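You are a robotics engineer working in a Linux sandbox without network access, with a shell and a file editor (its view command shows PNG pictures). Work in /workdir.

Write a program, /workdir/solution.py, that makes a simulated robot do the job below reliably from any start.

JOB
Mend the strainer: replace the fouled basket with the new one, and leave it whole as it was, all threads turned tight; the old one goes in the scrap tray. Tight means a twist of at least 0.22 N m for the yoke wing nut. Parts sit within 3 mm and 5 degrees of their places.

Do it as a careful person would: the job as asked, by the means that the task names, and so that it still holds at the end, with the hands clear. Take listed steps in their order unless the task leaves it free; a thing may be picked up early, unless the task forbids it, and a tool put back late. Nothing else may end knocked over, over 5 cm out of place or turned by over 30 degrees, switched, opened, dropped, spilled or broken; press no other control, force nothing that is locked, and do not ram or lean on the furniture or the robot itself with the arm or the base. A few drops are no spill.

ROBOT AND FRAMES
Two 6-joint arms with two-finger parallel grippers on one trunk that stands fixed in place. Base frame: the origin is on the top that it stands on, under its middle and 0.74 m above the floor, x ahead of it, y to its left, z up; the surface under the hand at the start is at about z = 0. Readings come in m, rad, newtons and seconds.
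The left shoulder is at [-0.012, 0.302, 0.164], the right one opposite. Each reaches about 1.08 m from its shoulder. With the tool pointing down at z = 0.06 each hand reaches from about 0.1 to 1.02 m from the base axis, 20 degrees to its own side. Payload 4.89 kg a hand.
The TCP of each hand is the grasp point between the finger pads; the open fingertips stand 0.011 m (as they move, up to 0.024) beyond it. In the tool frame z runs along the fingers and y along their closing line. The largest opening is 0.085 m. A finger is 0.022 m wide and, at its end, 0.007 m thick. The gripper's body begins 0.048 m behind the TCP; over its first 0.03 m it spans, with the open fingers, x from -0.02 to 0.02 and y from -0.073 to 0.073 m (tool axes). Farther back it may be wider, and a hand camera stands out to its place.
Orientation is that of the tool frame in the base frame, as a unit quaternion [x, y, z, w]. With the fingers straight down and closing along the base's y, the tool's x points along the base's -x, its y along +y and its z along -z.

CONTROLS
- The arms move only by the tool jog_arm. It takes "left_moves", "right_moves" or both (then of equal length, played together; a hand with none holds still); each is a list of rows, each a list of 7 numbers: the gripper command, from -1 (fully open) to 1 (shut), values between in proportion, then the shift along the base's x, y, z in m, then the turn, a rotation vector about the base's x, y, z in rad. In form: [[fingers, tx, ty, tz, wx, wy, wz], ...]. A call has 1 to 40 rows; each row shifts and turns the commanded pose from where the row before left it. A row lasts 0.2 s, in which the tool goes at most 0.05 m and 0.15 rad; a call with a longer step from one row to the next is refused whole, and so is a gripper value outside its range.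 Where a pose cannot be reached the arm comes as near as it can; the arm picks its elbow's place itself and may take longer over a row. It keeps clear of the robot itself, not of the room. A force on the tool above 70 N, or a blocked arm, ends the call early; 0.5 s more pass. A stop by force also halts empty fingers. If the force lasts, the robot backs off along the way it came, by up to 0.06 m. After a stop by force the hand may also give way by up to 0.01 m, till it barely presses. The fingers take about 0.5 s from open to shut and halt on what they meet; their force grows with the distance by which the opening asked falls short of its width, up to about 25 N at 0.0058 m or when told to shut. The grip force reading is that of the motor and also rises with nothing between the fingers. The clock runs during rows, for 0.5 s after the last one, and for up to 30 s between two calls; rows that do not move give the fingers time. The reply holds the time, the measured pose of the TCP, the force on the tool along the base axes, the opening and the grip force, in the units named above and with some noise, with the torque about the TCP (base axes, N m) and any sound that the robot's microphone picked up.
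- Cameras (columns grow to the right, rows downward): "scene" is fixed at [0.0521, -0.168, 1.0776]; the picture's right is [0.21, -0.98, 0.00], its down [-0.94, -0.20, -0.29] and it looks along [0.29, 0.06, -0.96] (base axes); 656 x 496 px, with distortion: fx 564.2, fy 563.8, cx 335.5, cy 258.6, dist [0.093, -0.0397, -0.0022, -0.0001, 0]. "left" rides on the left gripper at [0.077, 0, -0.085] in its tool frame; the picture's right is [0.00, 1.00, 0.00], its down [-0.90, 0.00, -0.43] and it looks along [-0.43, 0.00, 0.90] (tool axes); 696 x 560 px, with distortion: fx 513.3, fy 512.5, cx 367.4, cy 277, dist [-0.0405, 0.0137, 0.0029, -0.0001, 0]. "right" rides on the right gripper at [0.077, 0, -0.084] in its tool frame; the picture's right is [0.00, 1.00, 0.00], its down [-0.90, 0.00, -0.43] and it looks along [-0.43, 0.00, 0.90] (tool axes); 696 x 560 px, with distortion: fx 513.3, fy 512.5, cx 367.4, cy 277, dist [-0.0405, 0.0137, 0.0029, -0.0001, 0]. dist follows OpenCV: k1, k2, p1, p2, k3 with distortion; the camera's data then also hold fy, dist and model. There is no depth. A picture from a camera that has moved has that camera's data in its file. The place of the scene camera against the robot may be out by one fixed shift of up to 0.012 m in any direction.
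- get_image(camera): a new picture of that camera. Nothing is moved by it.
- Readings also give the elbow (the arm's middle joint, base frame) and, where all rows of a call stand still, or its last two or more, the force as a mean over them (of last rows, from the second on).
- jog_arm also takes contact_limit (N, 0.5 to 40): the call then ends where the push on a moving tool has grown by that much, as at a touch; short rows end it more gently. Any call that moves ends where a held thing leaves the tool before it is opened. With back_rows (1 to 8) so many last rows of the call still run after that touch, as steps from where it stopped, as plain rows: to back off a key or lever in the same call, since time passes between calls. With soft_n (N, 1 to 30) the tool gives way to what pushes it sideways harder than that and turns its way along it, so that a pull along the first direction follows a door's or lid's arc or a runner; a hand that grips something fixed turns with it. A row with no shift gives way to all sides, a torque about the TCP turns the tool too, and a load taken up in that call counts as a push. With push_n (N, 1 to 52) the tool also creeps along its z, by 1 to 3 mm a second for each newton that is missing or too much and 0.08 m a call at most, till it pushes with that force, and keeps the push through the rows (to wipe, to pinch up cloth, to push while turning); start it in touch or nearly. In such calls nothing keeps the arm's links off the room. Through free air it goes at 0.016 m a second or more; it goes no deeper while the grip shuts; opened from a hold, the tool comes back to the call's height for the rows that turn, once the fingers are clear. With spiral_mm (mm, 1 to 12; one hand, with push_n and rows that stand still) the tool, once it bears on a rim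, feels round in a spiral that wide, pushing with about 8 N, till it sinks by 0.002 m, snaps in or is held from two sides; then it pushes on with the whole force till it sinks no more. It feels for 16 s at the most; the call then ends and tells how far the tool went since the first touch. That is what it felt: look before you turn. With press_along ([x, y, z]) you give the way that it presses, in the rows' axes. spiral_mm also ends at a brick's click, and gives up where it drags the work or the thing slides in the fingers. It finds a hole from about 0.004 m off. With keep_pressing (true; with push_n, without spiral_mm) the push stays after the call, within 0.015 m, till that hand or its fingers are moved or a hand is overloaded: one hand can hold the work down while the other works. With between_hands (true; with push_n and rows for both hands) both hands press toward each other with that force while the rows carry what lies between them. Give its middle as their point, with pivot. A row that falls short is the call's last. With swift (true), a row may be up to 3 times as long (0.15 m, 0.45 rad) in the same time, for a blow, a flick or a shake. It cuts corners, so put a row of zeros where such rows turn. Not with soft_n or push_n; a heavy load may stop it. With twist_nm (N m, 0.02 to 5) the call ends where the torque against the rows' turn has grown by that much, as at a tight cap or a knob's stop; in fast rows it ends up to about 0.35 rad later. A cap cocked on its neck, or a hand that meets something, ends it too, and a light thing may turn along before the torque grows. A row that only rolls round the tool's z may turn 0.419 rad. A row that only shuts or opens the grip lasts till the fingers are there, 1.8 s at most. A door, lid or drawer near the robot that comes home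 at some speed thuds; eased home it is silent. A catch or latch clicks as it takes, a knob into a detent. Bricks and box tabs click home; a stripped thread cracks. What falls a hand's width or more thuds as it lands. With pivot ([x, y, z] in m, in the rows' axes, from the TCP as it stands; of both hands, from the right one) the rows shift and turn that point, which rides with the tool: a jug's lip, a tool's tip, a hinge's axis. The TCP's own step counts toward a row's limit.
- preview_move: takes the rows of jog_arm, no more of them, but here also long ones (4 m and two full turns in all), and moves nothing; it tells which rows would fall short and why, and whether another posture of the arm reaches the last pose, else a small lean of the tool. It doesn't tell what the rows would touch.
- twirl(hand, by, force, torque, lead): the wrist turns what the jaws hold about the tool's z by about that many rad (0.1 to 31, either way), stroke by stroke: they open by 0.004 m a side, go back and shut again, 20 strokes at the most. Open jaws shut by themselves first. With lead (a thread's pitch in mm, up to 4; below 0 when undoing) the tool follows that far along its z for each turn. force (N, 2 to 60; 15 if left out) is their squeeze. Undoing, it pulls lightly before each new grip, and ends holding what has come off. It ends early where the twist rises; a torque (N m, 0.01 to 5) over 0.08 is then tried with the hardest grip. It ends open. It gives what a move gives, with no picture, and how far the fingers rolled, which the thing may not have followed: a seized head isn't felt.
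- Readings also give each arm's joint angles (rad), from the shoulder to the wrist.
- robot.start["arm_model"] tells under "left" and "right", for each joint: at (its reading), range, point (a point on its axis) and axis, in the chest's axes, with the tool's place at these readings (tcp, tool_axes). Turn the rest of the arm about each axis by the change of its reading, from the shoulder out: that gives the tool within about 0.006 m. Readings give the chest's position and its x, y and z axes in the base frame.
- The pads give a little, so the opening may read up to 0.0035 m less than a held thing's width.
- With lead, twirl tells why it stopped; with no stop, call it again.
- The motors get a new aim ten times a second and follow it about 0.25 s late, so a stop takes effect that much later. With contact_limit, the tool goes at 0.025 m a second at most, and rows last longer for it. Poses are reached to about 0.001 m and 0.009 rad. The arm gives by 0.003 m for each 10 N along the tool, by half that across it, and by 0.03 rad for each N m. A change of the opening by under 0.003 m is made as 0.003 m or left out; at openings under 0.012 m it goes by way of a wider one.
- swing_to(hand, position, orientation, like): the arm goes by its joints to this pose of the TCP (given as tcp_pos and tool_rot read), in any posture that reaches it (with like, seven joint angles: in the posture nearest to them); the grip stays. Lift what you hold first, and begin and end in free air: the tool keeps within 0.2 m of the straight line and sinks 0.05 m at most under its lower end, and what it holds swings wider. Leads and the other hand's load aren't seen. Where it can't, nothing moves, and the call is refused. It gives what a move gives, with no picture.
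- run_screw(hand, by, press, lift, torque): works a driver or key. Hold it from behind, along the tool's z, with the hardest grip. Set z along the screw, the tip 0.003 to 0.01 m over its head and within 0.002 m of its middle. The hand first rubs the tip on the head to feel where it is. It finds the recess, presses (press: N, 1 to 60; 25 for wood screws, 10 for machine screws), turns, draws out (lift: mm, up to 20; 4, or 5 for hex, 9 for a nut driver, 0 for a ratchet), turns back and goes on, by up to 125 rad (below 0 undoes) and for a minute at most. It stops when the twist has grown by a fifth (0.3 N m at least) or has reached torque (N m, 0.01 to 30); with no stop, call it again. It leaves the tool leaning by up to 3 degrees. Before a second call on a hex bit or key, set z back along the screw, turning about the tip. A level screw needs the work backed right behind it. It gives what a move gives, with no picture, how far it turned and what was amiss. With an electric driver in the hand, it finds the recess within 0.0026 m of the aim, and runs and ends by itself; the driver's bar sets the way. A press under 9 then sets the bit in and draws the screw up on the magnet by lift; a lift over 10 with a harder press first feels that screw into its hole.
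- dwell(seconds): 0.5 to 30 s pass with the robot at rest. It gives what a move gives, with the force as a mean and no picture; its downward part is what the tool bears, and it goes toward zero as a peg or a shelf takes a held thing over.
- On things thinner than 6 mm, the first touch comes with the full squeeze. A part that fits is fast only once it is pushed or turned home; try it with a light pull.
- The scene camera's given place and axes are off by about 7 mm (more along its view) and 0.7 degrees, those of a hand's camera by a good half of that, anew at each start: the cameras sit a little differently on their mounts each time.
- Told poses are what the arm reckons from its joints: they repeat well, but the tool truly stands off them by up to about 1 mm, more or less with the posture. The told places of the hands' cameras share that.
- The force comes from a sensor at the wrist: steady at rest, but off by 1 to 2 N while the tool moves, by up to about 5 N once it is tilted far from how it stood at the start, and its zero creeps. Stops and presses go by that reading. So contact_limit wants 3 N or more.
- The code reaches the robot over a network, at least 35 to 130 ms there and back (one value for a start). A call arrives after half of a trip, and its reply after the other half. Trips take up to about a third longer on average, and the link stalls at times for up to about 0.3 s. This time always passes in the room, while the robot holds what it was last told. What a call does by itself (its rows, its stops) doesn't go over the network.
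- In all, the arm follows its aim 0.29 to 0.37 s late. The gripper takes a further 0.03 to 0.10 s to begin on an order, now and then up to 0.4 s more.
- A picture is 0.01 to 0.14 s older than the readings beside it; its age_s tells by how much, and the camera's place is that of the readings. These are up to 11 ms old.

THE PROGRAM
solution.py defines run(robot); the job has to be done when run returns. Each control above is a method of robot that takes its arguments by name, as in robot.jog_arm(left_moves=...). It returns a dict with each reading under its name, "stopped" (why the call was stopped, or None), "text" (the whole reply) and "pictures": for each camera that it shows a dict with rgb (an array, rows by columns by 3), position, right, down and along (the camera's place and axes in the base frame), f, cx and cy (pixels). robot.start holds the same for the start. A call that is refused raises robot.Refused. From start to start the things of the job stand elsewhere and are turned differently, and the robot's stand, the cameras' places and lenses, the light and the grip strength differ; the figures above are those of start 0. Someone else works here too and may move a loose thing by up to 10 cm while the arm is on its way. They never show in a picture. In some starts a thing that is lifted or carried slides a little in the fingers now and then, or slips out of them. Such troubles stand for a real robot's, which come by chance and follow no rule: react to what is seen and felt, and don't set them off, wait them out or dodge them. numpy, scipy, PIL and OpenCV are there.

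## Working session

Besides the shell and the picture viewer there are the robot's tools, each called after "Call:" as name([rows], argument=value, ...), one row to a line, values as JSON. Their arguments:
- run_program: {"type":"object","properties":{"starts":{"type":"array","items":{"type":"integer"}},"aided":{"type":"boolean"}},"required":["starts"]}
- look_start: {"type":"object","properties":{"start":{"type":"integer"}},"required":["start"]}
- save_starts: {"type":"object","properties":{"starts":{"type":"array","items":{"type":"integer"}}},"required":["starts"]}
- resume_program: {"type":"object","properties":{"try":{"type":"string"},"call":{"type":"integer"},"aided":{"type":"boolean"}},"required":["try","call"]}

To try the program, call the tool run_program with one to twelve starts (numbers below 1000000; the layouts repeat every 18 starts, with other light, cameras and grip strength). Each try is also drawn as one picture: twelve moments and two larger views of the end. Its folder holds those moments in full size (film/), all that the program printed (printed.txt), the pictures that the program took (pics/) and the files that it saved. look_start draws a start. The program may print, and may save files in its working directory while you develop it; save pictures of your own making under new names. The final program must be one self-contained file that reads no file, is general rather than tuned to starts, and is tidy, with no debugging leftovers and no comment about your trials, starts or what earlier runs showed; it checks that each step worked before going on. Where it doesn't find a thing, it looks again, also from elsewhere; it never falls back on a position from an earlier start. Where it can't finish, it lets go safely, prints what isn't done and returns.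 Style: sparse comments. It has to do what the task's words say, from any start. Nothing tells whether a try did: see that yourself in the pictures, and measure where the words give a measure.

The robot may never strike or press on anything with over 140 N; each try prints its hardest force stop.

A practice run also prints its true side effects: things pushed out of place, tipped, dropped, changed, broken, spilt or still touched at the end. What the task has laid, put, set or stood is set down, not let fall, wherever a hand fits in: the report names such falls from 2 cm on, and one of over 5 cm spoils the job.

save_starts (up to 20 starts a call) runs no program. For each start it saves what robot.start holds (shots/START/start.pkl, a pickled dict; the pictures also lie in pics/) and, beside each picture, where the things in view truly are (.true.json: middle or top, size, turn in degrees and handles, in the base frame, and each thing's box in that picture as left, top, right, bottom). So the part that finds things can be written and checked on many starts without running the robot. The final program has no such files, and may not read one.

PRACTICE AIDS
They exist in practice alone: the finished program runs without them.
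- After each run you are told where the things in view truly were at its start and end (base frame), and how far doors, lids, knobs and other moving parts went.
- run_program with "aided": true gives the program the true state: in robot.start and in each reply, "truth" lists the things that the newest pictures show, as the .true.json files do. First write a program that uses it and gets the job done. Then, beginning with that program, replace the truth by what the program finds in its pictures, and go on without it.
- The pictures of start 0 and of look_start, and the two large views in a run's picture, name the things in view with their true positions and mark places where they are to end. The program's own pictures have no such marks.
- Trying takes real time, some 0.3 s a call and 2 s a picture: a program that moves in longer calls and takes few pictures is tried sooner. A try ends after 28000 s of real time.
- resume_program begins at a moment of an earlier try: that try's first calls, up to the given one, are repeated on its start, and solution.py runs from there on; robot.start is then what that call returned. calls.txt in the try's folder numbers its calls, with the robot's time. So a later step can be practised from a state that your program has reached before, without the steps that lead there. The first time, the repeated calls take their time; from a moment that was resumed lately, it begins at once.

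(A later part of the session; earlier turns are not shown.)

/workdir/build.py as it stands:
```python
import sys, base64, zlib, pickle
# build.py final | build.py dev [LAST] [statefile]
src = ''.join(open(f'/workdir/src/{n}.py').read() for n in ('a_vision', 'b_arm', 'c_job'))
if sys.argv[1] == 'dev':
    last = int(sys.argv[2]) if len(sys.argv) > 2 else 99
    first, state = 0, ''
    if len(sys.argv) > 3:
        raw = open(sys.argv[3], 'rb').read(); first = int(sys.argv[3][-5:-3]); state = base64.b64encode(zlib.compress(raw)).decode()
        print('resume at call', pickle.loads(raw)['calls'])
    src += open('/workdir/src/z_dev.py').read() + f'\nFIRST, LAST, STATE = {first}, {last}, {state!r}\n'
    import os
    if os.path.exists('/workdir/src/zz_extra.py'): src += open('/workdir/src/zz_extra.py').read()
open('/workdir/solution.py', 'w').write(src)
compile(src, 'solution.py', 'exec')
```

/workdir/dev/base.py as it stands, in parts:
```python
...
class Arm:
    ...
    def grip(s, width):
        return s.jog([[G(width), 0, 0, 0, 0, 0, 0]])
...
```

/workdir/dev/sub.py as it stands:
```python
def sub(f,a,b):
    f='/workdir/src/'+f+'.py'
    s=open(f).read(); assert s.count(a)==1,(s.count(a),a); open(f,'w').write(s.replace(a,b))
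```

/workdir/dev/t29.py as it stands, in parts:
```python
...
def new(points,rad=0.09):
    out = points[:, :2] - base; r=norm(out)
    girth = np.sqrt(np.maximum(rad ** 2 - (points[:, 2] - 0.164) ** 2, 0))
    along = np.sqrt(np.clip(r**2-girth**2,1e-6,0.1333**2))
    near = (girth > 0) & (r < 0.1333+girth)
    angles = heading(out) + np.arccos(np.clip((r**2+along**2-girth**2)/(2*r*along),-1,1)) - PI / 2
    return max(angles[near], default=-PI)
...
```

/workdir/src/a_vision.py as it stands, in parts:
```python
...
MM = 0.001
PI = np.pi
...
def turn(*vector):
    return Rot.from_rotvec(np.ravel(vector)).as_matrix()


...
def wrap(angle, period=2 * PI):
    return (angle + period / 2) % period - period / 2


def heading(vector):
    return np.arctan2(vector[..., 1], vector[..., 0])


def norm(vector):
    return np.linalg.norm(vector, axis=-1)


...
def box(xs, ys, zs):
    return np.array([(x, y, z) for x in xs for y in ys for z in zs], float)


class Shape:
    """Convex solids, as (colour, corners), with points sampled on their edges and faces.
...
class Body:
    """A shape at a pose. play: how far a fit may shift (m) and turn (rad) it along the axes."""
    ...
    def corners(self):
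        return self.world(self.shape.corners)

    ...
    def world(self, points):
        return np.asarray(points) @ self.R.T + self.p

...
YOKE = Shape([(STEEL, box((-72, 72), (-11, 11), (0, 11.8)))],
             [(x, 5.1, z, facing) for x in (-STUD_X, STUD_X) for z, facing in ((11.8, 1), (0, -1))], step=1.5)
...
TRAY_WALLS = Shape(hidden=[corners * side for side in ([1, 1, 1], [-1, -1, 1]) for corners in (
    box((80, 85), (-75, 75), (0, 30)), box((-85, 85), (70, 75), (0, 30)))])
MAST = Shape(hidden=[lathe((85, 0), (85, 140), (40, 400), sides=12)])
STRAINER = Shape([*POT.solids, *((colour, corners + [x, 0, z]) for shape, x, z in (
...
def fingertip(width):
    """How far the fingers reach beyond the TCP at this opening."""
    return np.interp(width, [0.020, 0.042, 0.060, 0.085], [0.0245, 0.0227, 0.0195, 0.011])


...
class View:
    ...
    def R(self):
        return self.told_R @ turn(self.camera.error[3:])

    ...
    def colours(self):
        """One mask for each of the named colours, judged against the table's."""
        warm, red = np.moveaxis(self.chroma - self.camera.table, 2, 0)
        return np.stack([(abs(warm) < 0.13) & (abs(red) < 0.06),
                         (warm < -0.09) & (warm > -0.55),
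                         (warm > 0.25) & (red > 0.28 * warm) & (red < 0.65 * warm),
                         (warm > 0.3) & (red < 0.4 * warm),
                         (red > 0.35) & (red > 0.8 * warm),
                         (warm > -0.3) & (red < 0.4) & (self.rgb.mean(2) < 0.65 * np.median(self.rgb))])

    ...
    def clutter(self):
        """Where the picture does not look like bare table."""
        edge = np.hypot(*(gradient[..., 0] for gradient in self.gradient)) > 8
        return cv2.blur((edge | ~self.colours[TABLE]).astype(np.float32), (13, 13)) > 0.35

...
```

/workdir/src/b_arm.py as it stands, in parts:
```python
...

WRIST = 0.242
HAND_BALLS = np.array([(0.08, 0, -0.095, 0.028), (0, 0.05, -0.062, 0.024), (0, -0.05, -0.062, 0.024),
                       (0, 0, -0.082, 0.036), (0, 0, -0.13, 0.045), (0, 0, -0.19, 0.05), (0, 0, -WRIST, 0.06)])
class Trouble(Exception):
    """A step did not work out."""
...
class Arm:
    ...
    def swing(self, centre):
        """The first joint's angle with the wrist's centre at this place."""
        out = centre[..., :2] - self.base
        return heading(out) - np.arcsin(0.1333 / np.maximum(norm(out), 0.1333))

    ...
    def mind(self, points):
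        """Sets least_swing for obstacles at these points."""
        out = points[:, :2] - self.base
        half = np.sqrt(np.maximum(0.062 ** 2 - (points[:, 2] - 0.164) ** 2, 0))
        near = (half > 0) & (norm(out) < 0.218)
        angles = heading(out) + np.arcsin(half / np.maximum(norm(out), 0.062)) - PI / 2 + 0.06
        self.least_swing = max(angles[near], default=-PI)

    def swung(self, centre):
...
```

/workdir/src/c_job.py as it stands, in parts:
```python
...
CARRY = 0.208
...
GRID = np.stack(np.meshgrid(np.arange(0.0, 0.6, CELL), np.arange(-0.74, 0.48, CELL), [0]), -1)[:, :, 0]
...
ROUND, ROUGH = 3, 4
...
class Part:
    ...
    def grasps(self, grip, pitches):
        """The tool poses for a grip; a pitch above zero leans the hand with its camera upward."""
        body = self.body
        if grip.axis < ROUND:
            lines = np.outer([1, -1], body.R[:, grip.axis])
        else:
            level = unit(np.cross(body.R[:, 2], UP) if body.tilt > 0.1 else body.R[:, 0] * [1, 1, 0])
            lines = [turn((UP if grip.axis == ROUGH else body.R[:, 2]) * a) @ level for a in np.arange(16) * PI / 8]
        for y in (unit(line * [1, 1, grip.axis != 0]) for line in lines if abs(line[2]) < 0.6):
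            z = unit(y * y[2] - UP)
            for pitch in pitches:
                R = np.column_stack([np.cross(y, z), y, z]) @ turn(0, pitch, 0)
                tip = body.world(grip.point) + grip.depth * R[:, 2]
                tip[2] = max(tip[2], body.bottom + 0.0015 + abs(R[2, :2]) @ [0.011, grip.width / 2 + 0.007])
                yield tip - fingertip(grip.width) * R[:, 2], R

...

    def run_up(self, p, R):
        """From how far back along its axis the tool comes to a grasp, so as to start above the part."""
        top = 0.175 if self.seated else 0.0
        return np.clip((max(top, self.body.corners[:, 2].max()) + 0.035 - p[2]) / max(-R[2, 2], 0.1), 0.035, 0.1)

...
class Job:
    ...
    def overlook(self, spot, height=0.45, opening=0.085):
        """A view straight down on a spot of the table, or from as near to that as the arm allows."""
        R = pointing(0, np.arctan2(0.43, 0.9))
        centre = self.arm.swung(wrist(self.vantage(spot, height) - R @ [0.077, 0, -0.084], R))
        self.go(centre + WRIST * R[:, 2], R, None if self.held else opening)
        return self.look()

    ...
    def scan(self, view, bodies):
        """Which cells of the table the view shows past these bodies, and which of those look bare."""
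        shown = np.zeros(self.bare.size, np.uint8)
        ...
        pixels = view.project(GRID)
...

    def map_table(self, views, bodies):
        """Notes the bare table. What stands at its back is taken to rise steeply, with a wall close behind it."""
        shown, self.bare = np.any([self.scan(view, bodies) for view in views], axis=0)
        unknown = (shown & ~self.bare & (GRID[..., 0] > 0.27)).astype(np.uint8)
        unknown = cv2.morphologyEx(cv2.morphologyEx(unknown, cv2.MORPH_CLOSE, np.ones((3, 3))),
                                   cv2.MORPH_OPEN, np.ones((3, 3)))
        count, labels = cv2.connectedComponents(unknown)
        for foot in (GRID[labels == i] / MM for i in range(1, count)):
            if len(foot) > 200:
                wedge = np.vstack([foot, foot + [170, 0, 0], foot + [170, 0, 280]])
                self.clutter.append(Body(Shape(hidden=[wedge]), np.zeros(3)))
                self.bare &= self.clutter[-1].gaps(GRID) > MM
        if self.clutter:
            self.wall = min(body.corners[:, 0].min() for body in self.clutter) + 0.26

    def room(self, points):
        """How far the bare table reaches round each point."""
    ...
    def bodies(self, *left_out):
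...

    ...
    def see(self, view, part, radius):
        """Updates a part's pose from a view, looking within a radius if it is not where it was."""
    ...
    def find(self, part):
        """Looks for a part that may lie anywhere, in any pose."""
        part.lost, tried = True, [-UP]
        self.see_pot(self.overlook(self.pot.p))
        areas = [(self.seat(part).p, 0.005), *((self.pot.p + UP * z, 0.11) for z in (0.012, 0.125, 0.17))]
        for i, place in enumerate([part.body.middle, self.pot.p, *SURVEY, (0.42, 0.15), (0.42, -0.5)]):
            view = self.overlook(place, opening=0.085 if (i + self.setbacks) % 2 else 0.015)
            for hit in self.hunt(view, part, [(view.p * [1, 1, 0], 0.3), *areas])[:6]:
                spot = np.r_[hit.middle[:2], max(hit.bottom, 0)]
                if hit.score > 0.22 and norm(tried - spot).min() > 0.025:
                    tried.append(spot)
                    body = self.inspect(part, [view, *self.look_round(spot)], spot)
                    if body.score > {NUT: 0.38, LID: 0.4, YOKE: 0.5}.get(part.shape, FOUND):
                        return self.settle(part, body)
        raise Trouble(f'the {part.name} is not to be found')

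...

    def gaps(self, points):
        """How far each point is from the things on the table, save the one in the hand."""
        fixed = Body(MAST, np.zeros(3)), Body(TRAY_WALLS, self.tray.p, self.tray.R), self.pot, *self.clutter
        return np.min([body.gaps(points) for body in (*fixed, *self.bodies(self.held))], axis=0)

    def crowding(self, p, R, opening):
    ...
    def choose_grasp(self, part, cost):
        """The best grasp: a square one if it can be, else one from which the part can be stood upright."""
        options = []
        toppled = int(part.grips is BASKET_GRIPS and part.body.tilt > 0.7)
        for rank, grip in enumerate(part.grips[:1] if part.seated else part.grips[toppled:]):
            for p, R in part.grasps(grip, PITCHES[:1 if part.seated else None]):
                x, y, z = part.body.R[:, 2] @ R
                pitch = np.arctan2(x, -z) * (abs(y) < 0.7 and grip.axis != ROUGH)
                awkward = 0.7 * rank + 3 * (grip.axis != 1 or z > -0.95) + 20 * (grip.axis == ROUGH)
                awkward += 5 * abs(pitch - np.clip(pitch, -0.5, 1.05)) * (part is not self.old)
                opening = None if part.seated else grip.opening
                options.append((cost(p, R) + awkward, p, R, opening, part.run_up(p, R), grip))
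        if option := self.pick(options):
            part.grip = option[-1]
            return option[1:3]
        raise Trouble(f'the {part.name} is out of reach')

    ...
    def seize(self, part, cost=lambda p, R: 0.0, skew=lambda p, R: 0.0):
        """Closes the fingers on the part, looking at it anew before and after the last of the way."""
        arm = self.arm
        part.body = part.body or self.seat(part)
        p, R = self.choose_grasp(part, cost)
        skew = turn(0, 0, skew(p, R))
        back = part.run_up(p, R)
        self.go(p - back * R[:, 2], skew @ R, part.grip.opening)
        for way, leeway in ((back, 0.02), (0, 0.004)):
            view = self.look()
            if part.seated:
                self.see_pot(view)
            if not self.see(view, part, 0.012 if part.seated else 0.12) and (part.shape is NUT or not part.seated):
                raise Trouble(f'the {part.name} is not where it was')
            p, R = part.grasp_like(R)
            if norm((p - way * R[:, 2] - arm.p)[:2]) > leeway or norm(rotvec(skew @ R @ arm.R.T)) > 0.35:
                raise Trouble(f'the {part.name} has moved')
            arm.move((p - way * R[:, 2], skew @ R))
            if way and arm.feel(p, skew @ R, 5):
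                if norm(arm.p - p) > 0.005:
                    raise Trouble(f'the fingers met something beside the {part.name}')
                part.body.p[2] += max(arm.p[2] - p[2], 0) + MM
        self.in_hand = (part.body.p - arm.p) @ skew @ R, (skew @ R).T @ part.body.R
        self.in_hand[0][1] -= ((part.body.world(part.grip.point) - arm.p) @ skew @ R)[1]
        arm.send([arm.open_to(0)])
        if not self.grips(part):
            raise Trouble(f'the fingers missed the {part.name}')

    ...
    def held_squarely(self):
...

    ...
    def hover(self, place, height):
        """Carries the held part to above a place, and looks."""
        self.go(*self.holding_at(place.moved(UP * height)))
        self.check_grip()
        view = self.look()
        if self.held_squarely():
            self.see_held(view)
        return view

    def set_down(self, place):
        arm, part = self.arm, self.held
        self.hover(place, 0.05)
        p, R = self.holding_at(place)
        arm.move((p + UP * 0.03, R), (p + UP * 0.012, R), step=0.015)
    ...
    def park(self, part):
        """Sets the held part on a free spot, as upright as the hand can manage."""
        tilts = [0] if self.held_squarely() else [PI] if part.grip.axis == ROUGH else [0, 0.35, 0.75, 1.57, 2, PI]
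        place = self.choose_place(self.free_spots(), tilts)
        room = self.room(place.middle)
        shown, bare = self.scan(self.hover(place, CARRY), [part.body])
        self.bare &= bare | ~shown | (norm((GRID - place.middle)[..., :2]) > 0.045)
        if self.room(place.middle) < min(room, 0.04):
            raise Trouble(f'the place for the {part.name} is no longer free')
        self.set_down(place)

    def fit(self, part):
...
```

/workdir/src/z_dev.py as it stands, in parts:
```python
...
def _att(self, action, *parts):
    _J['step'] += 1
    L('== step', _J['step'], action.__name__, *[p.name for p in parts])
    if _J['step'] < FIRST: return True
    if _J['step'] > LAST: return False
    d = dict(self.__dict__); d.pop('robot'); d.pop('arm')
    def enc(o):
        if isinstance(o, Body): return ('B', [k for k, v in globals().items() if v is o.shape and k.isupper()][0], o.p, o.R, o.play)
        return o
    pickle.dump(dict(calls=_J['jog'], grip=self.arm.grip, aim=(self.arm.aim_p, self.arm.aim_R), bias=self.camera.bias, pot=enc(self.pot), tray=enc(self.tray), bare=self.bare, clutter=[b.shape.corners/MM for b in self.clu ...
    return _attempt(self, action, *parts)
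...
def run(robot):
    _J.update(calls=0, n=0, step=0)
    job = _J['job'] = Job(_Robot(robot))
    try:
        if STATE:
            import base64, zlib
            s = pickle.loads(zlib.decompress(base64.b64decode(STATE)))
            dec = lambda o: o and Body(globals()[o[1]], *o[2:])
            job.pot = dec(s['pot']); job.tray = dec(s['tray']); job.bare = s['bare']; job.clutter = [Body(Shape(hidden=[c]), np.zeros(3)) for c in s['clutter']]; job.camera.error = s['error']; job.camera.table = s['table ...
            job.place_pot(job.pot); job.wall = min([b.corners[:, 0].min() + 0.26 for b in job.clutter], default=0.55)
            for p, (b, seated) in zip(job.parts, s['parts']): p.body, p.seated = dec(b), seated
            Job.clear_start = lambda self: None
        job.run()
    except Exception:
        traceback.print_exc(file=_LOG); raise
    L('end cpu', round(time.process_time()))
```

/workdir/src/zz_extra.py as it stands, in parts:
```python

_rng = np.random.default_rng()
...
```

```bash
cd /workdir/dev; mkdir -p v4; cp ../src/*.py v4/; cat > /tmp/e.py <<'E'
from sub import sub
sub('b_arm','''        """Sets least_swing for obstacles at these points."""
        out = points[:, :2] - self.base
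        half = np.sqrt(np.maximum(0.062 ** 2 - (points[:, 2] - 0.164) ** 2, 0))
        near = (half > 0) & (norm(out) < 0.218)
        angles = heading(out) + np.arcsin(half / np.maximum(norm(out), 0.062)) - PI / 2 + 0.06
        self.least_swing = max(angles[near], default=-PI)
''','''        """Sets least_swing for obstacles at these points; the housing is a level capsule out to the shoulder."""
        out = points[:, :2] - self.base
        far, girth = norm(out), np.sqrt(np.maximum(0.09 ** 2 - (points[:, 2] - 0.164) ** 2, 0))
        along = np.sqrt(np.clip(far ** 2 - girth ** 2, 1e-6, SHOULDER ** 2))
        angles = heading(out) - np.arcsin(np.clip((far ** 2 + along ** 2 - girth ** 2) / (2 * far * along), -1, 1))
        self.least_swing = max(angles[(girth > 0) & (far < SHOULDER + girth)], default=-PI)
''')
sub('b_arm','WRIST = 0.242\n','SHOULDER, WRIST = 0.1333, 0.242\n')
sub('b_arm','np.arcsin(0.1333 / np.maximum(norm(out), 0.1333))','np.arcsin(SHOULDER / np.maximum(norm(out), SHOULDER))')
sub('a_vision','''        warm, red = np.moveaxis(self.chroma - self.camera.table, 2, 0)
''','''        warm, red = np.moveaxis(self.chroma - self.camera.table, 2, 0)
        grey = self.rgb.mean(2)
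''')
sub('a_vision','(self.rgb.mean(2) < 0.65 * np.median(self.rgb))','(grey < 0.63 * np.percentile(grey, 80))')
sub('c_job','''                tip[2] = max(tip[2], body.bottom + 0.0015 + abs(R[2, :2]) @ [0.011, grip.width / 2 + 0.007])
''','''                floor = body.bottom + 0.0015 + abs(R[2, :2]) @ [0.011, grip.width / 2 + 0.007]
                tip += R[:, 0] * np.clip(max(floor - tip[2], 0) * R[2, 0] / (R[2, 0] ** 2 + 0.01), -0.006, 0.006)
                tip[2] = max(tip[2], floor)
''')
sub('c_job','''            self.wall = min(body.corners[:, 0].min() for body in self.clutter) + 0.26
''','''            self.wall = min(body.corners[:, 0].min() for body in self.clutter) + 0.26
        self.clutter.append(Body(UNSEEN_CORNER, (self.wall, 0, 0)))
''')
sub('a_vision','''MAST = Shape(''','''UNSEEN_CORNER = Shape(hidden=[box((-160, 100), (-900, -650), (0, 240))])
MAST = Shape(''')
sub('c_job','''    def gaps(self, points):
        """How far each point is from the things on the table, save the one in the hand."""
        fixed = Body(MAST, np.zeros(3)), Body(TRAY_WALLS, self.tray.p, self.tray.R), self.pot, *self.clutter
        return np.min([body.gaps(points) for body in (*fixed, *self.bodies(self.held))], axis=0)
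''','''    def gaps(self, points, *left_out):
        """How far each point is from the things on the table, save the one in the hand."""
        fixed = Body(MAST, np.zeros(3)), Body(TRAY_WALLS, self.tray.p, self.tray.R), self.pot, *self.clutter
        return np.min([body.gaps(points) for body in (*fixed, *self.bodies(self.held, *left_out))], axis=0)
''')
sub('c_job','''                opening = None if part.seated else grip.opening
                options.append((cost(p, R) + awkward, p, R, opening, part.run_up(p, R), grip))
''','''                opening = None if part.seated else grip.opening
                pinched = box((-0.01, 0.01), np.linspace(-0.5, 0.5, 19) * grip.opening, [fingertip(grip.width)])
                if part.seated or self.gaps(pinched @ R.T + p, part).min() > 0:
                    options.append((cost(p, R) + awkward, p, R, opening, part.run_up(p, R), grip))
''')
sub('c_job','''        self.in_hand = (part.body.p - arm.p) @ skew @ R, (skew @ R).T @ part.body.R
        self.in_hand[0][1] -= ((part.body.world(part.grip.point) - arm.p) @ skew @ R)[1]
''','''        self.in_hand = part.pose_in_hand(arm.p, skew @ R)
''')
sub('c_job','''    def run_up(self, p, R):''','''    def pose_in_hand(self, p, R):
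        """Its pose in the tool frame once the fingers have closed: they centre it, and turn a bar along their pads."""
        point, own = (self.body.world(self.grip.point) - p) @ R * [1, 0, 1], R.T @ self.body.R
        if self.grip.axis == ROUGH and self.shape is YOKE:
            own = turn(0, 0, -wrap(heading(own[:, 0]), PI)) @ own
        return point - own @ self.grip.point, own

    def run_up(self, p, R):''')
sub('c_job','''        room = self.room(place.middle)
        shown, bare = self.scan(self.hover(place, CARRY), [part.body])
        self.bare &= bare | ~shown | (norm((GRID - place.middle)[..., :2]) > 0.045)
        if self.room(place.middle) < min(room, 0.04):
            raise Trouble(f'the place for the {part.name} is no longer free')
        self.set_down(place)
''','''        if self.held_squarely():
            room = self.room(place.middle)
            shown, bare = self.scan(self.hover(place, CARRY), [part.body])
            self.bare &= bare | ~shown | (norm((GRID - place.middle)[..., :2]) > 0.045)
            if self.room(place.middle) < min(room, 0.04):
                raise Trouble(f'the place for the {part.name} is no longer free')
        self.set_down(place)
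''')
sub('c_job','''            view = self.overlook(place, opening=0.085 if (i + self.setbacks) % 2 else 0.015)
''','''            view = self.overlook(place, opening=0.085 if (i + self.setbacks) % 2 else 0.015)
            if not (self.new.seated or self.new.lost):
                self.see(view, self.new, 0.06)
''')
sub('z_dev',"error=self.camera.error, table=self.camera.table, parts","wall=self.wall, error=self.camera.error, table=self.camera.table, parts")
sub('z_dev',"job.wall = min([b.corners[:, 0].min() + 0.26 for b in job.clutter], default=0.55)","job.wall = s.get('wall') or min([b.corners[:, 0].min() + 0.26 for b in job.clutter], default=0.55)")
sub('z_dev',"clutter=[b.shape.corners/MM for b in self.clutter]","clutter=[b.corners/MM for b in self.clutter]")
E
PYTHONPATH=. python3 /tmp/e.py; cd ..; python3 build.py final && grep -n "ROUGH" runs/027_start113/log.txt | head -3; grep -n "grasp (4" -A14 runs/027_start113/log.txt | cut -c1-200 | head -50
```

```text
194:[ 376.8 c140]   grasp (4, (-0.03, 0, 0.006), 0.004, 0.012, 0.045) [300.8  77.7  28. ] z [-2.4 -0.8 -9.7] x [-9.2 -3.   2.5] least -3.14
195-   141 t380.6 n11 g-0.1 d[   2.7   23.3 -189.3] w[  1.7 -11.2  17.9]  -> p[309.4  79.3  62.4] F[-0.5 -0.2  1.5] M-0.01 w45.3 j 0.81 0.48  
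196-[ 380.6 c142] look 29
197-[ 380.6 c142]   see yoke True [272.5  57.7   1.2] y-139.7 t5.6 s0.50/1587  | err [-0.2  0.2  1. ] a-1 tilt180
198-   143 t382.0 n2 g-0.1 d[-0.3  0.6 -0.3] w[-0.  -0.  -0.2]  -> p[308.6  79.6  61.1] F[-0.4 -0.2  1.8] M0.00 w45.3 j 0.81 0.48  
199-   144 t384.6 n9 g-0.1 d[ -8.2  -2.5 -33.5] w[-0.   0.  -0.1] [('contact_limit', 5)] -> p[300.6  77.4  28.1] F[-0.3  0.4  1.7] M0.00 w45.3 j 0.82 0.49  
200-[ 384.6 c145] look 30
201-[ 384.6 c145]   see yoke True [272.8  57.7   1.2] y-139.8 t5.6 s0.48/1946  | err [0.1 0.3 1. ] a-1 tilt180
202-   146 t385.9 n2 g-0.1 d[ 0.3  0.  -0. ] w[-0.  -0.  -0.1]  -> p[300.8  77.3  28.3] F[-0.4  0.5  1.8] M0.02 w45.3 j 0.82 0.50  
203-   147 t387.7 n1 g1.0 d[0. 0. 0.] w[0. 0. 0.]  -> p[301.   77.5  28.7] F[-0.7 -0.1  3.9] M0.02 w22.0 j 0.82 0.50  
204-[ 387.7 c147] >> lift yoke
205-   148 t389.1 n3 g1.0 d[0.  0.  8.6] w[0. 0. 0.] [('contact_limit', 9)] -> p[300.8  77.2  36.8] F[-0.6 -0.3 -1.9] M-0.02 w22.0 j 0.82 0.50  
206-   149 t390.3 n2 g1.0 d[ 8.3  2.6 33.9] w[0. 0. 0.]  -> p[309.6  79.6  70.3] F[-1.  -0.4 -1.6] M0.00 w22.0 j 0.81 0.49  
207-[ 390.3 c150]   place [385.2   0.5   4.4] y160.0 t5.7 s0.00/0 room 0.069999985 lean 14 least -3.14
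208-   151 t395.4 n18 g1.0 d[107.4 -94.  169.2] w[  1.3  -0.4 -60. ]  -> p[416.9 -14.  240. ] F[-1.1  0.2 -1.7] M-0.04 w22.0 j 0.49 1.22  
```

```bash
cd /workdir; rm src/zz_extra.py; cd dev; (OMP_NUM_THREADS=1 timeout 550 python3 t26.py 0 > /tmp/o0.txt 2>&1 &) ; OMP_NUM_THREADS=1 timeout 550 python3 t26.py 235; cat /tmp/o0.txt
```

```text
yoke (0, 0) 63s 60 {'NONE[ -4. 213.]': 1, 'NONE[-118.  141.]': 1, 'NONE[101. 188.]': 1, 'g0S': 31, 'g0t0': 6, 'g2t29': 4, 'g3t14': 2, 'g3t29': 3, 'g4t14': 1, 'g4t29': 2, 'g5t0': 2, 'g5t14': 1, 'g5t29': 3, 'g5t60': 1, 'g6t29': 1}
yoke (90, 0) 83s 60 {'NONE[-166.   87.]': 1, 'NONE[-83. -33.]': 1, 'NONE[120. -48.]': 1, 'g1t43': 40, 'g2t101': 1, 'g2t79': 1, 'g3t80': 1, 'g4t85': 1, 'g5t60': 1, 'g5t85': 1, 'g5t90': 1, 'g5t95': 1, 'g6t100': 2, 'g6t110': 1, 'g6t120': 1, 'g6t70': 1, 'g6t90': 4}
lid (0, 0) 50s 60 {'NONE[ -34. -187.]': 1, 'NONE[ 15. 176.]': 1, 'NONE[ 80. 103.]': 1, 'NONE[124. 158.]': 1, 'NONE[64. 70.]': 1, 'g0S': 34, 'g1t0': 14, 'g2t0': 7}
lid (128, 0) 60s 60 {'NONE[  9. 153.]': 1, 'NONE[ -20. -193.]': 1, 'NONE[ -60. -219.]': 1, 'NONE[ 29. -85.]': 1, 'NONE[ 69. -61.]': 1, 'NONE[-230.  -35.]': 1, 'NONE[-59. 129.]': 1, 'NONE[126.  36.]': 1, 'NONE[198.  45.]': 1, 'NONE[85. 80.]': 1, 'g1t20': 7, 'g2t20': 10, 'g2t43': 7, 'g2t90': 2, 'g3t111': 1, 'g3t90': 23}
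lid (180, 0) 85s 60 {'NONE[-100.  -62.]': 1, 'NONE[-115.  -31.]': 1, 'NONE[-24. 239.]': 1, 'NONE[-73. 155.]': 1, 'NONE[66. 68.]': 1, 'g3t90': 55}
new basket (90, 0) 48s 54 {'NONE[ 57. 115.]': 1, 'NONE[-14. 125.]': 1, 'NONE[-52. -64.]': 1, 'NONE[-54. -67.]': 1, 'NONE[-76.  76.]': 1, 'NONE[-80.  46.]': 1, 'NONE[101. 165.]': 1, 'g1t0': 30, 'g1t20': 6, 'g2t0': 1, 'g2t20': 2, 'g3t0': 2, 'g3t20': 4, 'g3t43': 2}
wing nut (0, 0) 49s 72 {'NONE[ -4. 213.]': 1, 'NONE[ -90. -201.]': 1, 'NONE[ 66. -92.]': 1, 'NONE[ 73. -75.]': 1, 'NONE[-113.   34.]': 1, 'NONE[101. 188.]': 1, 'NONE[67. -7.]': 1, 'g0S': 34, 'g0t0': 3, 'g1S': 3, 'g1t0': 2, 'g2t0': 16, 'g3t0': 2, 'g3t14': 1, 'g3t29': 2, 'g3t46': 2}
wing nut (90, 0) 54s 72 {'NONE[ 84. -54.]': 1, 'NONE[-126. -174.]': 1, 'NONE[-128.  147.]': 1, 'NONE[-66.   4.]': 1, 'NONE[112. 124.]': 1, 'NONE[145. -23.]': 1, 'NONE[172.  21.]': 1, 'g2t0': 3, 'g2t20': 25, 'g2t43': 10, 'g2t90': 3, 'g3t100': 1, 'g3t101': 1, 'g3t104': 1, 'g3t110': 3, 'g3t116': 1, 'g3t128': 1, 'g3t132': 1, 'g3t143': 1, 'g3t70': 1, 'g3t74': 2, 'g3t79': 1, 'g3t90': 4, 'g3t95': 5, 'g4t132': 1}
wing nut (122, 0) 60s 72 {'NONE[  9. 194.]': 1, 'NONE[ -8. -89.]': 1, 'NONE[ 5. 76.]': 1, 'NONE[-110.  147.]': 1, 'NONE[-2. 85.]': 1, 'NONE[-63. -67.]': 1, 'NONE[-83. 107.]': 1, 'NONE[-92. -41.]': 1, 'NONE[31. 99.]': 1, 'NONE[60. 78.]': 1, 'g2t20': 10, 'g2t43': 15, 'g2t90': 18, 'g3t100': 2, 'g3t108': 2, 'g3t111': 1, 'g3t112': 1, 'g3t116': 1, 'g3t122': 1, 'g3t127': 1, 'g3t131': 1, 'g3t135': 2, 'g3t139': 1, 'g3t147': 1, 'g3t168': 1, 'g3t75': 1, 'g3t87': 1, 'g3t89': 1, 'g3t95': 1}
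wing nut (180, 0) 78s 72 {'NONE[ 70. 144.]': 1, 'NONE[ 98. -15.]': 1, 'NONE[-117.   38.]': 1, 'NONE[-156.   -7.]': 1, 'NONE[-37. -82.]': 1, 'NONE[-61. 126.]': 1, 'NONE[-65.   6.]': 1, 'NONE[-77. -20.]': 1, 'NONE[50. 15.]': 1, 'g0t115': 6, 'g0t90': 32, 'g1t115': 1, 'g1t90': 4, 'g2t115': 4, 'g2t134': 1, 'g2t151': 5, 'g2t166': 1, 'g2t180': 2, 'g3t151': 2, 'g3t166': 4, 'g3t180': 1}
```

```bash
cd /workdir; ls src; python3 build.py dev && wc -l solution.py; diff -q src/c_job.py dev/v4/c_job.py; grep -n "UNSEEN_CORNER\|pose_in_hand\|pinched" src/*.py
```

```text
a_vision.py
b_arm.py
c_job.py
z_dev.py
1542 solution.py
Files src/c_job.py and dev/v4/c_job.py differ
src/a_vision.py:187:UNSEEN_CORNER = Shape(hidden=[box((-160, 100), (-900, -650), (0, 240))])
src/c_job.py:70:    def pose_in_hand(self, p, R):
src/c_job.py:167:        self.clutter.append(Body(UNSEEN_CORNER, (self.wall, 0, 0)))
src/c_job.py:457:                pinched = box((-0.01, 0.01), np.linspace(-0.5, 0.5, 19) * grip.opening, [fingertip(grip.width)])
src/c_job.py:458:                if part.seated or self.gaps(pinched @ R.T + p, part).min() > 0:
src/c_job.py:489:        self.in_hand = part.pose_in_hand(arm.p, skew @ R)
```

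Call:
run_program(starts=[120,121,122,124,125,127,128,129,132,133,136,141], aided=true)

```text
start 120: the program ran to its end; ended at 1021 s after 473 calls; force stops 0; side effects: none; picture: runs/028_start120/film.png
truly, at the start (base frame, m): strainer pot middle [0.182, -0.187, 0.094], turned -158.0 degrees; new basket middle [0.295, -0.362, 0.061], turned 22.0 degrees; strainer lid middle [0.182, -0.186, 0.139], turned -158.0 degrees; clamp yoke middle [0.181, -0.188, 0.165], turned -158.0 degrees; yoke wing nut middle [0.235, -0.165, 0.183], turned -158.0 degrees; yoke wing nut middle [0.128, -0.209, 0.183], turned -158.0 degrees; scrap tray top [0.299, 0.111, 0.004], turned -82.0 degrees; leaflet middle [0.514, -0.064, 0.133], turned -91.0 degrees; scrap tray middle [0.299, 0.111, 0.015], turned -82.0 degrees
truly, at the end (base frame, m): strainer pot middle [0.181, -0.187, 0.094], turned -158.0 degrees; new basket middle [0.181, -0.187, 0.085], turned 23.0 degrees; strainer lid middle [0.181, -0.186, 0.139], turned -38.0 degrees; clamp yoke middle [0.181, -0.187, 0.165], turned -158.0 degrees; yoke wing nut middle [0.235, -0.165, 0.183], turned -77.0 degrees; yoke wing nut middle [0.128, -0.209, 0.183], turned -56.0 degrees; fouled basket middle [0.305, 0.113, 0.065], turned -127.0 degrees; scrap tray top [0.299, 0.111, 0.004], turned -82.0 degrees; scrap tray middle [0.299, 0.111, 0.015], turned -82.0 degrees; leaflet middle [0.514, -0.064, 0.133], turned -91.0 degrees
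install: the new basket is not in its place yet
install: the lid has moved
install: the lid is not in its place yet

start 121: the program ran to its end; ended at 758 s after 396 calls; force stops 0; side effects: none; picture: runs/028_start121/film.png
truly, at the start (base frame, m): strainer pot middle [0.303, -0.094, 0.094], turned -55.0 degrees; new basket middle [0.396, -0.34, 0.061], turned 149.0 degrees; strainer lid middle [0.303, -0.094, 0.139], turned -55.0 degrees; clamp yoke middle [0.303, -0.094, 0.165], turned -55.0 degrees; yoke wing nut middle [0.27, -0.046, 0.183], turned -55.0 degrees; yoke wing nut middle [0.336, -0.141, 0.183], turned -55.0 degrees; scrap tray top [0.408, 0.132, 0.004], turned -91.0 degrees; leaflet middle [0.622, -0.075, 0.133], turned -88.0 degrees; scrap tray middle [0.408, 0.132, 0.015], turned -91.0 degrees; acetone bottle middle [0.672, -0.65, 0.11], turned -110.0 degrees
truly, at the end (base frame, m): strainer pot middle [0.303, -0.094, 0.094], turned -55.0 degrees; strainer lid middle [0.303, -0.093, 0.139], turned 104.0 degrees; clamp yoke middle [0.303, -0.093, 0.165], turned -55.0 degrees; yoke wing nut middle [0.27, -0.046, 0.183], turned 121.0 degrees; yoke wing nut middle [0.336, -0.142, 0.183], turned 119.0 degrees; fouled basket middle [0.413, 0.13, 0.065], turned 35.0 degrees; scrap tray top [0.408, 0.132, 0.004], turned -91.0 degrees; scrap tray middle [0.408, 0.132, 0.015], turned -91.0 degrees; leaflet middle [0.622, -0.075, 0.133], turned -88.0 degrees
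install: stopped in row 7 (right hand): the held thing left the tool; the commanded pose is now the measured one

start 122: the program ran to its end; ended at 791 s after 400 calls; force stops 0; side effects: none; picture: runs/028_start122/film.png
truly, at the start (base frame, m): strainer pot middle [0.189, -0.042, 0.094], turned -117.0 degrees; new basket middle [0.271, -0.248, 0.061], turned -175.0 degrees; strainer lid middle [0.189, -0.042, 0.139], turned -117.0 degrees; clamp yoke middle [0.189, -0.042, 0.165], turned -117.0 degrees; yoke wing nut middle [0.215, 0.01, 0.183], turned -117.0 degrees; yoke wing nut middle [0.163, -0.094, 0.183], turned -117.0 degrees; scrap tray top [0.283, 0.22, 0.004], turned -130.0 degrees; leaflet middle [0.552, -0.003, 0.133], turned -97.0 degrees
truly, at the end (base frame, m): strainer pot middle [0.189, -0.042, 0.094], turned -117.0 degrees; strainer lid middle [0.189, -0.042, 0.139], turned -116.0 degrees; clamp yoke middle [0.189, -0.042, 0.165], turned -116.0 degrees; yoke wing nut middle [0.215, 0.009, 0.183], turned -29.0 degrees; yoke wing nut middle [0.163, -0.094, 0.183], turned 127.0 degrees; fouled basket middle [0.284, 0.224, 0.065], turned -117.0 degrees; scrap tray middle [0.283, 0.22, 0.015], turned -130.0 degrees; leaflet middle [0.552, -0.003, 0.133], turned -97.0 degrees
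install: stopped in row 4 (right hand): the held thing left the tool; the commanded pose is now the measured one

start 124: the program ran to its end; ended at 834 s after 399 calls; force stops 0; side effects: none; picture: runs/028_start124/film.png
truly, at the start (base frame, m): strainer pot middle [0.291, -0.108, 0.094], turned -97.0 degrees; new basket middle [0.366, -0.333, 0.061], turned 144.0 degrees; strainer lid middle [0.291, -0.108, 0.139], turned -97.0 degrees; clamp yoke middle [0.291, -0.108, 0.165], turned -97.0 degrees; yoke wing nut middle [0.298, -0.05, 0.183], turned -97.0 degrees; yoke wing nut middle [0.285, -0.165, 0.183], turned -97.0 degrees; scrap tray top [0.276, 0.133, 0.004], turned -87.0 degrees; acetone bottle middle [0.672, -0.65, 0.11], turned -110.0 degrees; leaflet middle [0.587, -0.08, 0.133], turned -102.0 degrees
truly, at the end (base frame, m): strainer pot middle [0.291, -0.107, 0.094], turned -97.0 degrees; strainer lid middle [0.292, -0.108, 0.139], turned -97.0 degrees; clamp yoke middle [0.292, -0.107, 0.165], turned -97.0 degrees; yoke wing nut middle [0.298, -0.05, 0.183], turned 125.0 degrees; yoke wing nut middle [0.284, -0.165, 0.183], turned 93.0 degrees; fouled basket middle [0.281, 0.137, 0.065], turned -129.0 degrees; scrap tray top [0.276, 0.133, 0.004], turned -87.0 degrees; scrap tray middle [0.276, 0.133, 0.015], turned -87.0 degrees; leaflet middle [0.587, -0.08, 0.133], turned -102.0 degrees
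install: stopped in row 13 (right hand): the held thing left the tool; the commanded pose is now the measured one

start 125: the program ran to its end; ended at 729 s after 382 calls; force stops 0; side effects: none; picture: runs/028_start125/film.png
truly, at the start (base frame, m): strainer pot middle [0.31, -0.12, 0.094], turned -50.0 degrees; new basket middle [0.2, -0.307, 0.061], turned -161.0 degrees; strainer lid middle [0.31, -0.12, 0.139], turned -50.0 degrees; clamp yoke middle [0.31, -0.12, 0.165], turned -50.0 degrees; yoke wing nut middle [0.273, -0.075, 0.183], turned -50.0 degrees; yoke wing nut middle [0.347, -0.164, 0.183], turned -50.0 degrees; scrap tray top [0.368, 0.166, 0.004], turned -73.0 degrees; scrap tray middle [0.368, 0.166, 0.015], turned -73.0 degrees; leaflet middle [0.607, -0.201, 0.133], turned -81.0 degrees
truly, at the end (base frame, m): strainer pot middle [0.309, -0.12, 0.094], turned -50.0 degrees; strainer lid middle [0.309, -0.119, 0.139], turned -51.0 degrees; clamp yoke middle [0.309, -0.12, 0.165], turned -50.0 degrees; yoke wing nut middle [0.272, -0.075, 0.183], turned 128.0 degrees; yoke wing nut middle [0.346, -0.165, 0.183], turned 103.0 degrees; fouled basket middle [0.37, 0.166, 0.065], turned 41.0 degrees; scrap tray middle [0.368, 0.166, 0.015], turned -73.0 degrees
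scrap: the tray has moved

start 127: the program ran to its end; ended at 709 s after 379 calls; force stops 0; side effects: none; picture: runs/028_start127/film.png
truly, at the start (base frame, m): strainer pot middle [0.263, -0.135, 0.094], turned -54.0 degrees; new basket middle [0.257, -0.354, 0.061], turned 154.0 degrees; strainer lid middle [0.263, -0.135, 0.139], turned -54.0 degrees; clamp yoke middle [0.263, -0.135, 0.165], turned -54.0 degrees; yoke wing nut middle [0.229, -0.088, 0.183], turned -54.0 degrees; yoke wing nut middle [0.298, -0.182, 0.183], turned -54.0 degrees; scrap tray top [0.215, 0.203, 0.004], turned -126.0 degrees; leaflet middle [0.531, -0.145, 0.133], turned -101.0 degrees; acetone bottle middle [0.622, -0.7, 0.11], turned -110.0 degrees
truly, at the end (base frame, m): strainer pot middle [0.263, -0.135, 0.094], turned -54.0 degrees; strainer lid middle [0.264, -0.134, 0.139], turned -54.0 degrees; clamp yoke middle [0.264, -0.135, 0.165], turned -54.0 degrees; yoke wing nut middle [0.229, -0.088, 0.183], turned 120.0 degrees; yoke wing nut middle [0.298, -0.182, 0.183], turned 115.0 degrees; fouled basket middle [0.219, 0.204, 0.065], turned 69.0 degrees; scrap tray middle [0.215, 0.203, 0.015], turned -126.0 degrees

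start 128: the program ran to its end; ended at 911 s after 435 calls; force stops 0; side effects: none; picture: runs/028_start128/film.png
truly, at the start (base frame, m): strainer pot middle [0.254, -0.211, 0.094], turned -130.0 degrees; new basket middle [0.183, -0.471, 0.061], turned -31.0 degrees; strainer lid middle [0.254, -0.211, 0.139], turned -130.0 degrees; clamp yoke middle [0.254, -0.211, 0.165], turned -130.0 degrees; yoke wing nut middle [0.291, -0.166, 0.183], turned -130.0 degrees; yoke wing nut middle [0.217, -0.256, 0.183], turned -130.0 degrees; scrap tray top [0.283, 0.029, 0.004], turned -74.0 degrees; leaflet middle [0.5, -0.285, 0.133], turned -89.0 degrees; scrap tray middle [0.283, 0.029, 0.015], turned -74.0 degrees
truly, at the end (base frame, m): strainer pot middle [0.254, -0.211, 0.094], turned -130.0 degrees; strainer lid middle [0.255, -0.21, 0.139], turned -130.0 degrees; clamp yoke middle [0.253, -0.211, 0.165], turned -130.0 degrees; yoke wing nut middle [0.291, -0.166, 0.183], turned 92.0 degrees; yoke wing nut middle [0.217, -0.256, 0.183], turned 94.0 degrees; fouled basket middle [0.284, 0.025, 0.065], turned -128.0 degrees; scrap tray top [0.283, 0.029, 0.004], turned -74.0 degrees; scrap tray middle [0.283, 0.029, 0.015], turned -74.0 degrees; leaflet middle [0.5, -0.285, 0.133], turned -89.0 degrees
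install: the new basket is not in its place yet
install: the wing nut has moved

start 129: the program ran to its end; ended at 856 s after 411 calls; force stops 0; side effects: none; picture: runs/028_start129/film.png
truly, at the start (base frame, m): strainer pot middle [0.148, -0.138, 0.094], turned -95.0 degrees; new basket middle [0.167, -0.358, 0.061], turned -127.0 degrees; strainer lid middle [0.148, -0.138, 0.139], turned -95.0 degrees; clamp yoke middle [0.148, -0.138, 0.165], turned -95.0 degrees; yoke wing nut middle [0.154, -0.081, 0.183], turned -95.0 degrees; leaflet middle [0.418, -0.096, 0.133], turned -82.0 degrees; scrap tray middle [0.181, 0.179, 0.015], turned -102.0 degrees
truly, at the end (base frame, m): strainer pot middle [0.148, -0.139, 0.094], turned -96.0 degrees; strainer lid middle [0.149, -0.138, 0.139], turned -95.0 degrees; clamp yoke middle [0.149, -0.138, 0.165], turned -96.0 degrees; yoke wing nut middle [0.154, -0.081, 0.183], turned 149.0 degrees; fouled basket middle [0.182, 0.178, 0.065], turned -96.0 degrees; scrap tray top [0.181, 0.179, 0.004], turned -102.0 degrees; scrap tray middle [0.181, 0.179, 0.015], turned -102.0 degrees; leaflet middle [0.418, -0.096, 0.133], turned -82.0 degrees
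install: the new basket is not in its place yet

start 132: the program ran to its end; ended at 745 s after 371 calls; force stops 0; side effects: none; picture: runs/028_start132/film.png
truly, at the start (base frame, m): strainer pot middle [0.199, -0.154, 0.094], turned -79.0 degrees; new basket middle [0.272, -0.334, 0.061], turned 177.0 degrees; strainer lid middle [0.199, -0.154, 0.139], turned -79.0 degrees; clamp yoke middle [0.199, -0.154, 0.165], turned -79.0 degrees; yoke wing nut middle [0.189, -0.097, 0.183], turned -79.0 degrees; yoke wing nut middle [0.21, -0.211, 0.183], turned -79.0 degrees; scrap tray top [0.243, 0.154, 0.004], turned -104.0 degrees; leaflet middle [0.532, -0.018, 0.133], turned -77.0 degrees
truly, at the end (base frame, m): strainer pot middle [0.198, -0.153, 0.094], turned -78.0 degrees; strainer lid middle [0.198, -0.153, 0.139], turned -78.0 degrees; clamp yoke middle [0.199, -0.153, 0.165], turned -78.0 degrees; yoke wing nut middle [0.186, -0.097, 0.183], turned 145.0 degrees; fouled basket middle [0.241, 0.151, 0.065], turned -108.0 degrees; scrap tray middle [0.243, 0.154, 0.015], turned -104.0 degrees; leaflet middle [0.532, -0.018, 0.133], turned -77.0 degrees

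start 133: the program ran to its end; ended at 765 s after 376 calls; force stops 0; side effects: none; picture: runs/028_start133/film.png
truly, at the start (base frame, m): strainer pot middle [0.087, -0.153, 0.094], turned -166.0 degrees; new basket middle [0.26, -0.342, 0.061], turned 25.0 degrees; strainer lid middle [0.087, -0.152, 0.139], turned -166.0 degrees; clamp yoke middle [0.087, -0.154, 0.165], turned -166.0 degrees; yoke wing nut middle [0.031, -0.167, 0.183], turned -166.0 degrees; leaflet middle [0.455, -0.235, 0.133], turned -97.0 degrees
truly, at the end (base frame, m): strainer pot middle [0.087, -0.154, 0.094], turned -166.0 degrees; strainer lid middle [0.087, -0.153, 0.139], turned -167.0 degrees; clamp yoke middle [0.087, -0.153, 0.165], turned -166.0 degrees; yoke wing nut middle [0.031, -0.167, 0.183], turned -34.0 degrees; fouled basket middle [0.24, 0.12, 0.065], turned -138.0 degrees; scrap tray top [0.239, 0.119, 0.004], turned -108.0 degrees; scrap tray middle [0.239, 0.119, 0.015], turned -108.0 degrees

start 136: the program ran to its end; ended at 859 s after 427 calls; force stops 0; side effects: none; picture: runs/028_start136/film.png
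truly, at the start (base frame, m): strainer pot middle [0.191, -0.164, 0.094], turned -63.0 degrees; new basket middle [0.193, -0.351, 0.061], turned 121.0 degrees; strainer lid middle [0.191, -0.164, 0.139], turned -63.0 degrees; clamp yoke middle [0.191, -0.164, 0.165], turned -63.0 degrees; yoke wing nut middle [0.165, -0.112, 0.183], turned -63.0 degrees; yoke wing nut middle [0.218, -0.215, 0.183], turned -63.0 degrees; scrap tray top [0.252, 0.143, 0.004], turned -89.0 degrees; leaflet middle [0.474, -0.181, 0.133], turned -100.0 degrees
truly, at the end (base frame, m): strainer pot middle [0.19, -0.164, 0.094], turned -63.0 degrees; strainer lid middle [0.191, -0.164, 0.139], turned -64.0 degrees; clamp yoke middle [0.191, -0.164, 0.165], turned -63.0 degrees; yoke wing nut middle [0.164, -0.113, 0.183], turned 135.0 degrees; yoke wing nut middle [0.217, -0.216, 0.183], turned 112.0 degrees; fouled basket middle [0.259, 0.15, 0.065], turned -123.0 degrees; scrap tray middle [0.252, 0.143, 0.015], turned -89.0 degrees; leaflet middle [0.474, -0.181, 0.133], turned -100.0 degrees
install: the new basket is not in its place yet

start 141: the program ran to its end; ended at 763 s after 373 calls; force stops 0; side effects: none; picture: runs/028_start141/film.png
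truly, at the start (base frame, m): strainer pot middle [0.167, -0.08, 0.094], turned -96.0 degrees; new basket middle [0.274, -0.349, 0.061], turned 177.0 degrees; strainer lid middle [0.167, -0.08, 0.139], turned -96.0 degrees; clamp yoke middle [0.167, -0.08, 0.165], turned -96.0 degrees; yoke wing nut middle [0.172, -0.022, 0.183], turned -96.0 degrees; yoke wing nut middle [0.161, -0.138, 0.183], turned -96.0 degrees; scrap tray top [0.111, 0.205, 0.004], turned -71.0 degrees; leaflet middle [0.398, -0.066, 0.133], turned -88.0 degrees
truly, at the end (base frame, m): strainer pot middle [0.166, -0.08, 0.094], turned -95.0 degrees; strainer lid middle [0.166, -0.08, 0.139], turned -95.0 degrees; clamp yoke middle [0.166, -0.079, 0.165], turned -96.0 degrees; yoke wing nut middle [0.171, -0.022, 0.183], turned 144.0 degrees; yoke wing nut middle [0.161, -0.137, 0.183], turned 120.0 degrees; fouled basket middle [0.108, 0.203, 0.065], turned -95.0 degrees; scrap tray top [0.111, 0.205, 0.004], turned -71.0 degrees; scrap tray middle [0.111, 0.205, 0.015], turned -71.0 degrees; leaflet middle [0.398, -0.066, 0.133], turned -88.0 degrees
```

```bash
cd /workdir; for d in runs/028_*; do echo "== $d"; grep -n "leant on\|!!\|SWING_TO\|SETTLE\|Traceback\|end cpu\|crack" $d/log.txt | cut -c1-210; done; tail -5 runs/028_start127/calls.txt; grep -n "== step 1[234]" runs/028_start127/log.txt
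```

```text
== runs/028_start120
290:[ 445.4 c203]   SETTLE new basket  [147.4 186.1   0. ] y-68.3 t0.0 s0.00/0  | err [ 0.4  0.1 -0.7] a-0 tilt0
336:[ 521.0 c232] !! seize the lid has moved
354:[ 574.3 c244]   SETTLE lid  [ 260.8 -318.     0.4] y-50.7 t0.8 s0.00/0  | err [-0.4  0.1  0.4] a39 tilt0
401:[ 654.8 c277]   SETTLE lid  [ 334.2 -275.3    0.3] y119.7 t0.6 s0.00/0  | err [ 0.  -0.4  0.3] a60 tilt0
682:[1021.1 c473] end cpu 173
== runs/028_start121
287:[ 388.1 c197] !! fit stopped in row 7 (right hand): the held thing left the tool; the commanded pose is now the measured one
304:[ 413.3 c208]   SETTLE lid  [ 332.7 -444.7    0.5] y-152.7 t1.0 s0.00/0  | err [0.3 0.2 0.5] a21 tilt0
577:[ 757.8 c396] end cpu 43
== runs/028_start122
317:[ 427.9 c216] !! fit stopped in row 4 (right hand): the held thing left the tool; the commanded pose is now the measured one
335:[ 459.7 c228]   SETTLE yoke  [ 391.2 -319.8    0. ] y4.5 t0.0 s0.00/0  | err [ 1.2  0.2 -0.1] a0 tilt0
581:[ 791.0 c400] end cpu 48
== runs/028_start124
347:[ 487.7 c235] !! fit stopped in row 13 (right hand): the held thing left the tool; the commanded pose is now the measured one
365:[ 528.8 c247]   SETTLE wing nut  [ 301.4 -354.4    0. ] y33.1 t0.0 s0.00/0  | err [-0.6 -0.4 -0.5] a0 tilt0
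580:[ 833.9 c399] end cpu 57
== runs/028_start125
554:[ 728.8 c382] end cpu 28
== runs/028_start127
548:[ 709.3 c379] end cpu 31
== runs/028_start128
295:[ 454.7 c208]   SETTLE new basket  [148.3 -94.7   0. ] y148.5 t0.0 s0.00/0  | err [-0.7 -0.7 -0.7] a-0 tilt0
472:[ 704.2 c328] !! seize the wing nut has moved
490:[ 738.5 c340]   SETTLE wing nut  [468.9  80.3   0. ] y47.1 t0.0 s0.00/0  | err [-0.1 -0.7 -0.5] a0 tilt0
628:[ 911.4 c435] end cpu 164
== runs/028_start129
292:[ 457.1 c205]   SETTLE new basket  [ 320.  -397.5    0. ] y82.5 t0.0 s0.00/0  | err [ 1.  -0.5 -0.7] a0 tilt0
594:[ 856.2 c411] end cpu 100
== runs/028_start132
540:[ 745.4 c371] end cpu 31
== runs/028_start133
545:[ 765.1 c376] end cpu 55
== runs/028_start136
301:[ 440.6 c214]   SETTLE new basket  [ 319.4 -460.6    0. ] y-118.9 t0.0 s0.00/0  | err [ 0.4 -0.6 -0.7] a0 tilt0
610:[ 858.7 c427] end cpu 107
== runs/028_start141
542:[ 763.0 c373] end cpu 40
375 705.2 s jog_arm
376 705.3 s get_image
377 708.1 s jog_arm
378 708.2 s get_image
379 709.3 s jog_arm
485:[ 664.7 c339] == step 12 fasten wing nut
512:[ 681.9 c356] == step 13 fasten wing nut
540:[ 700.7 c374] == step 14 scrap fouled basket
```

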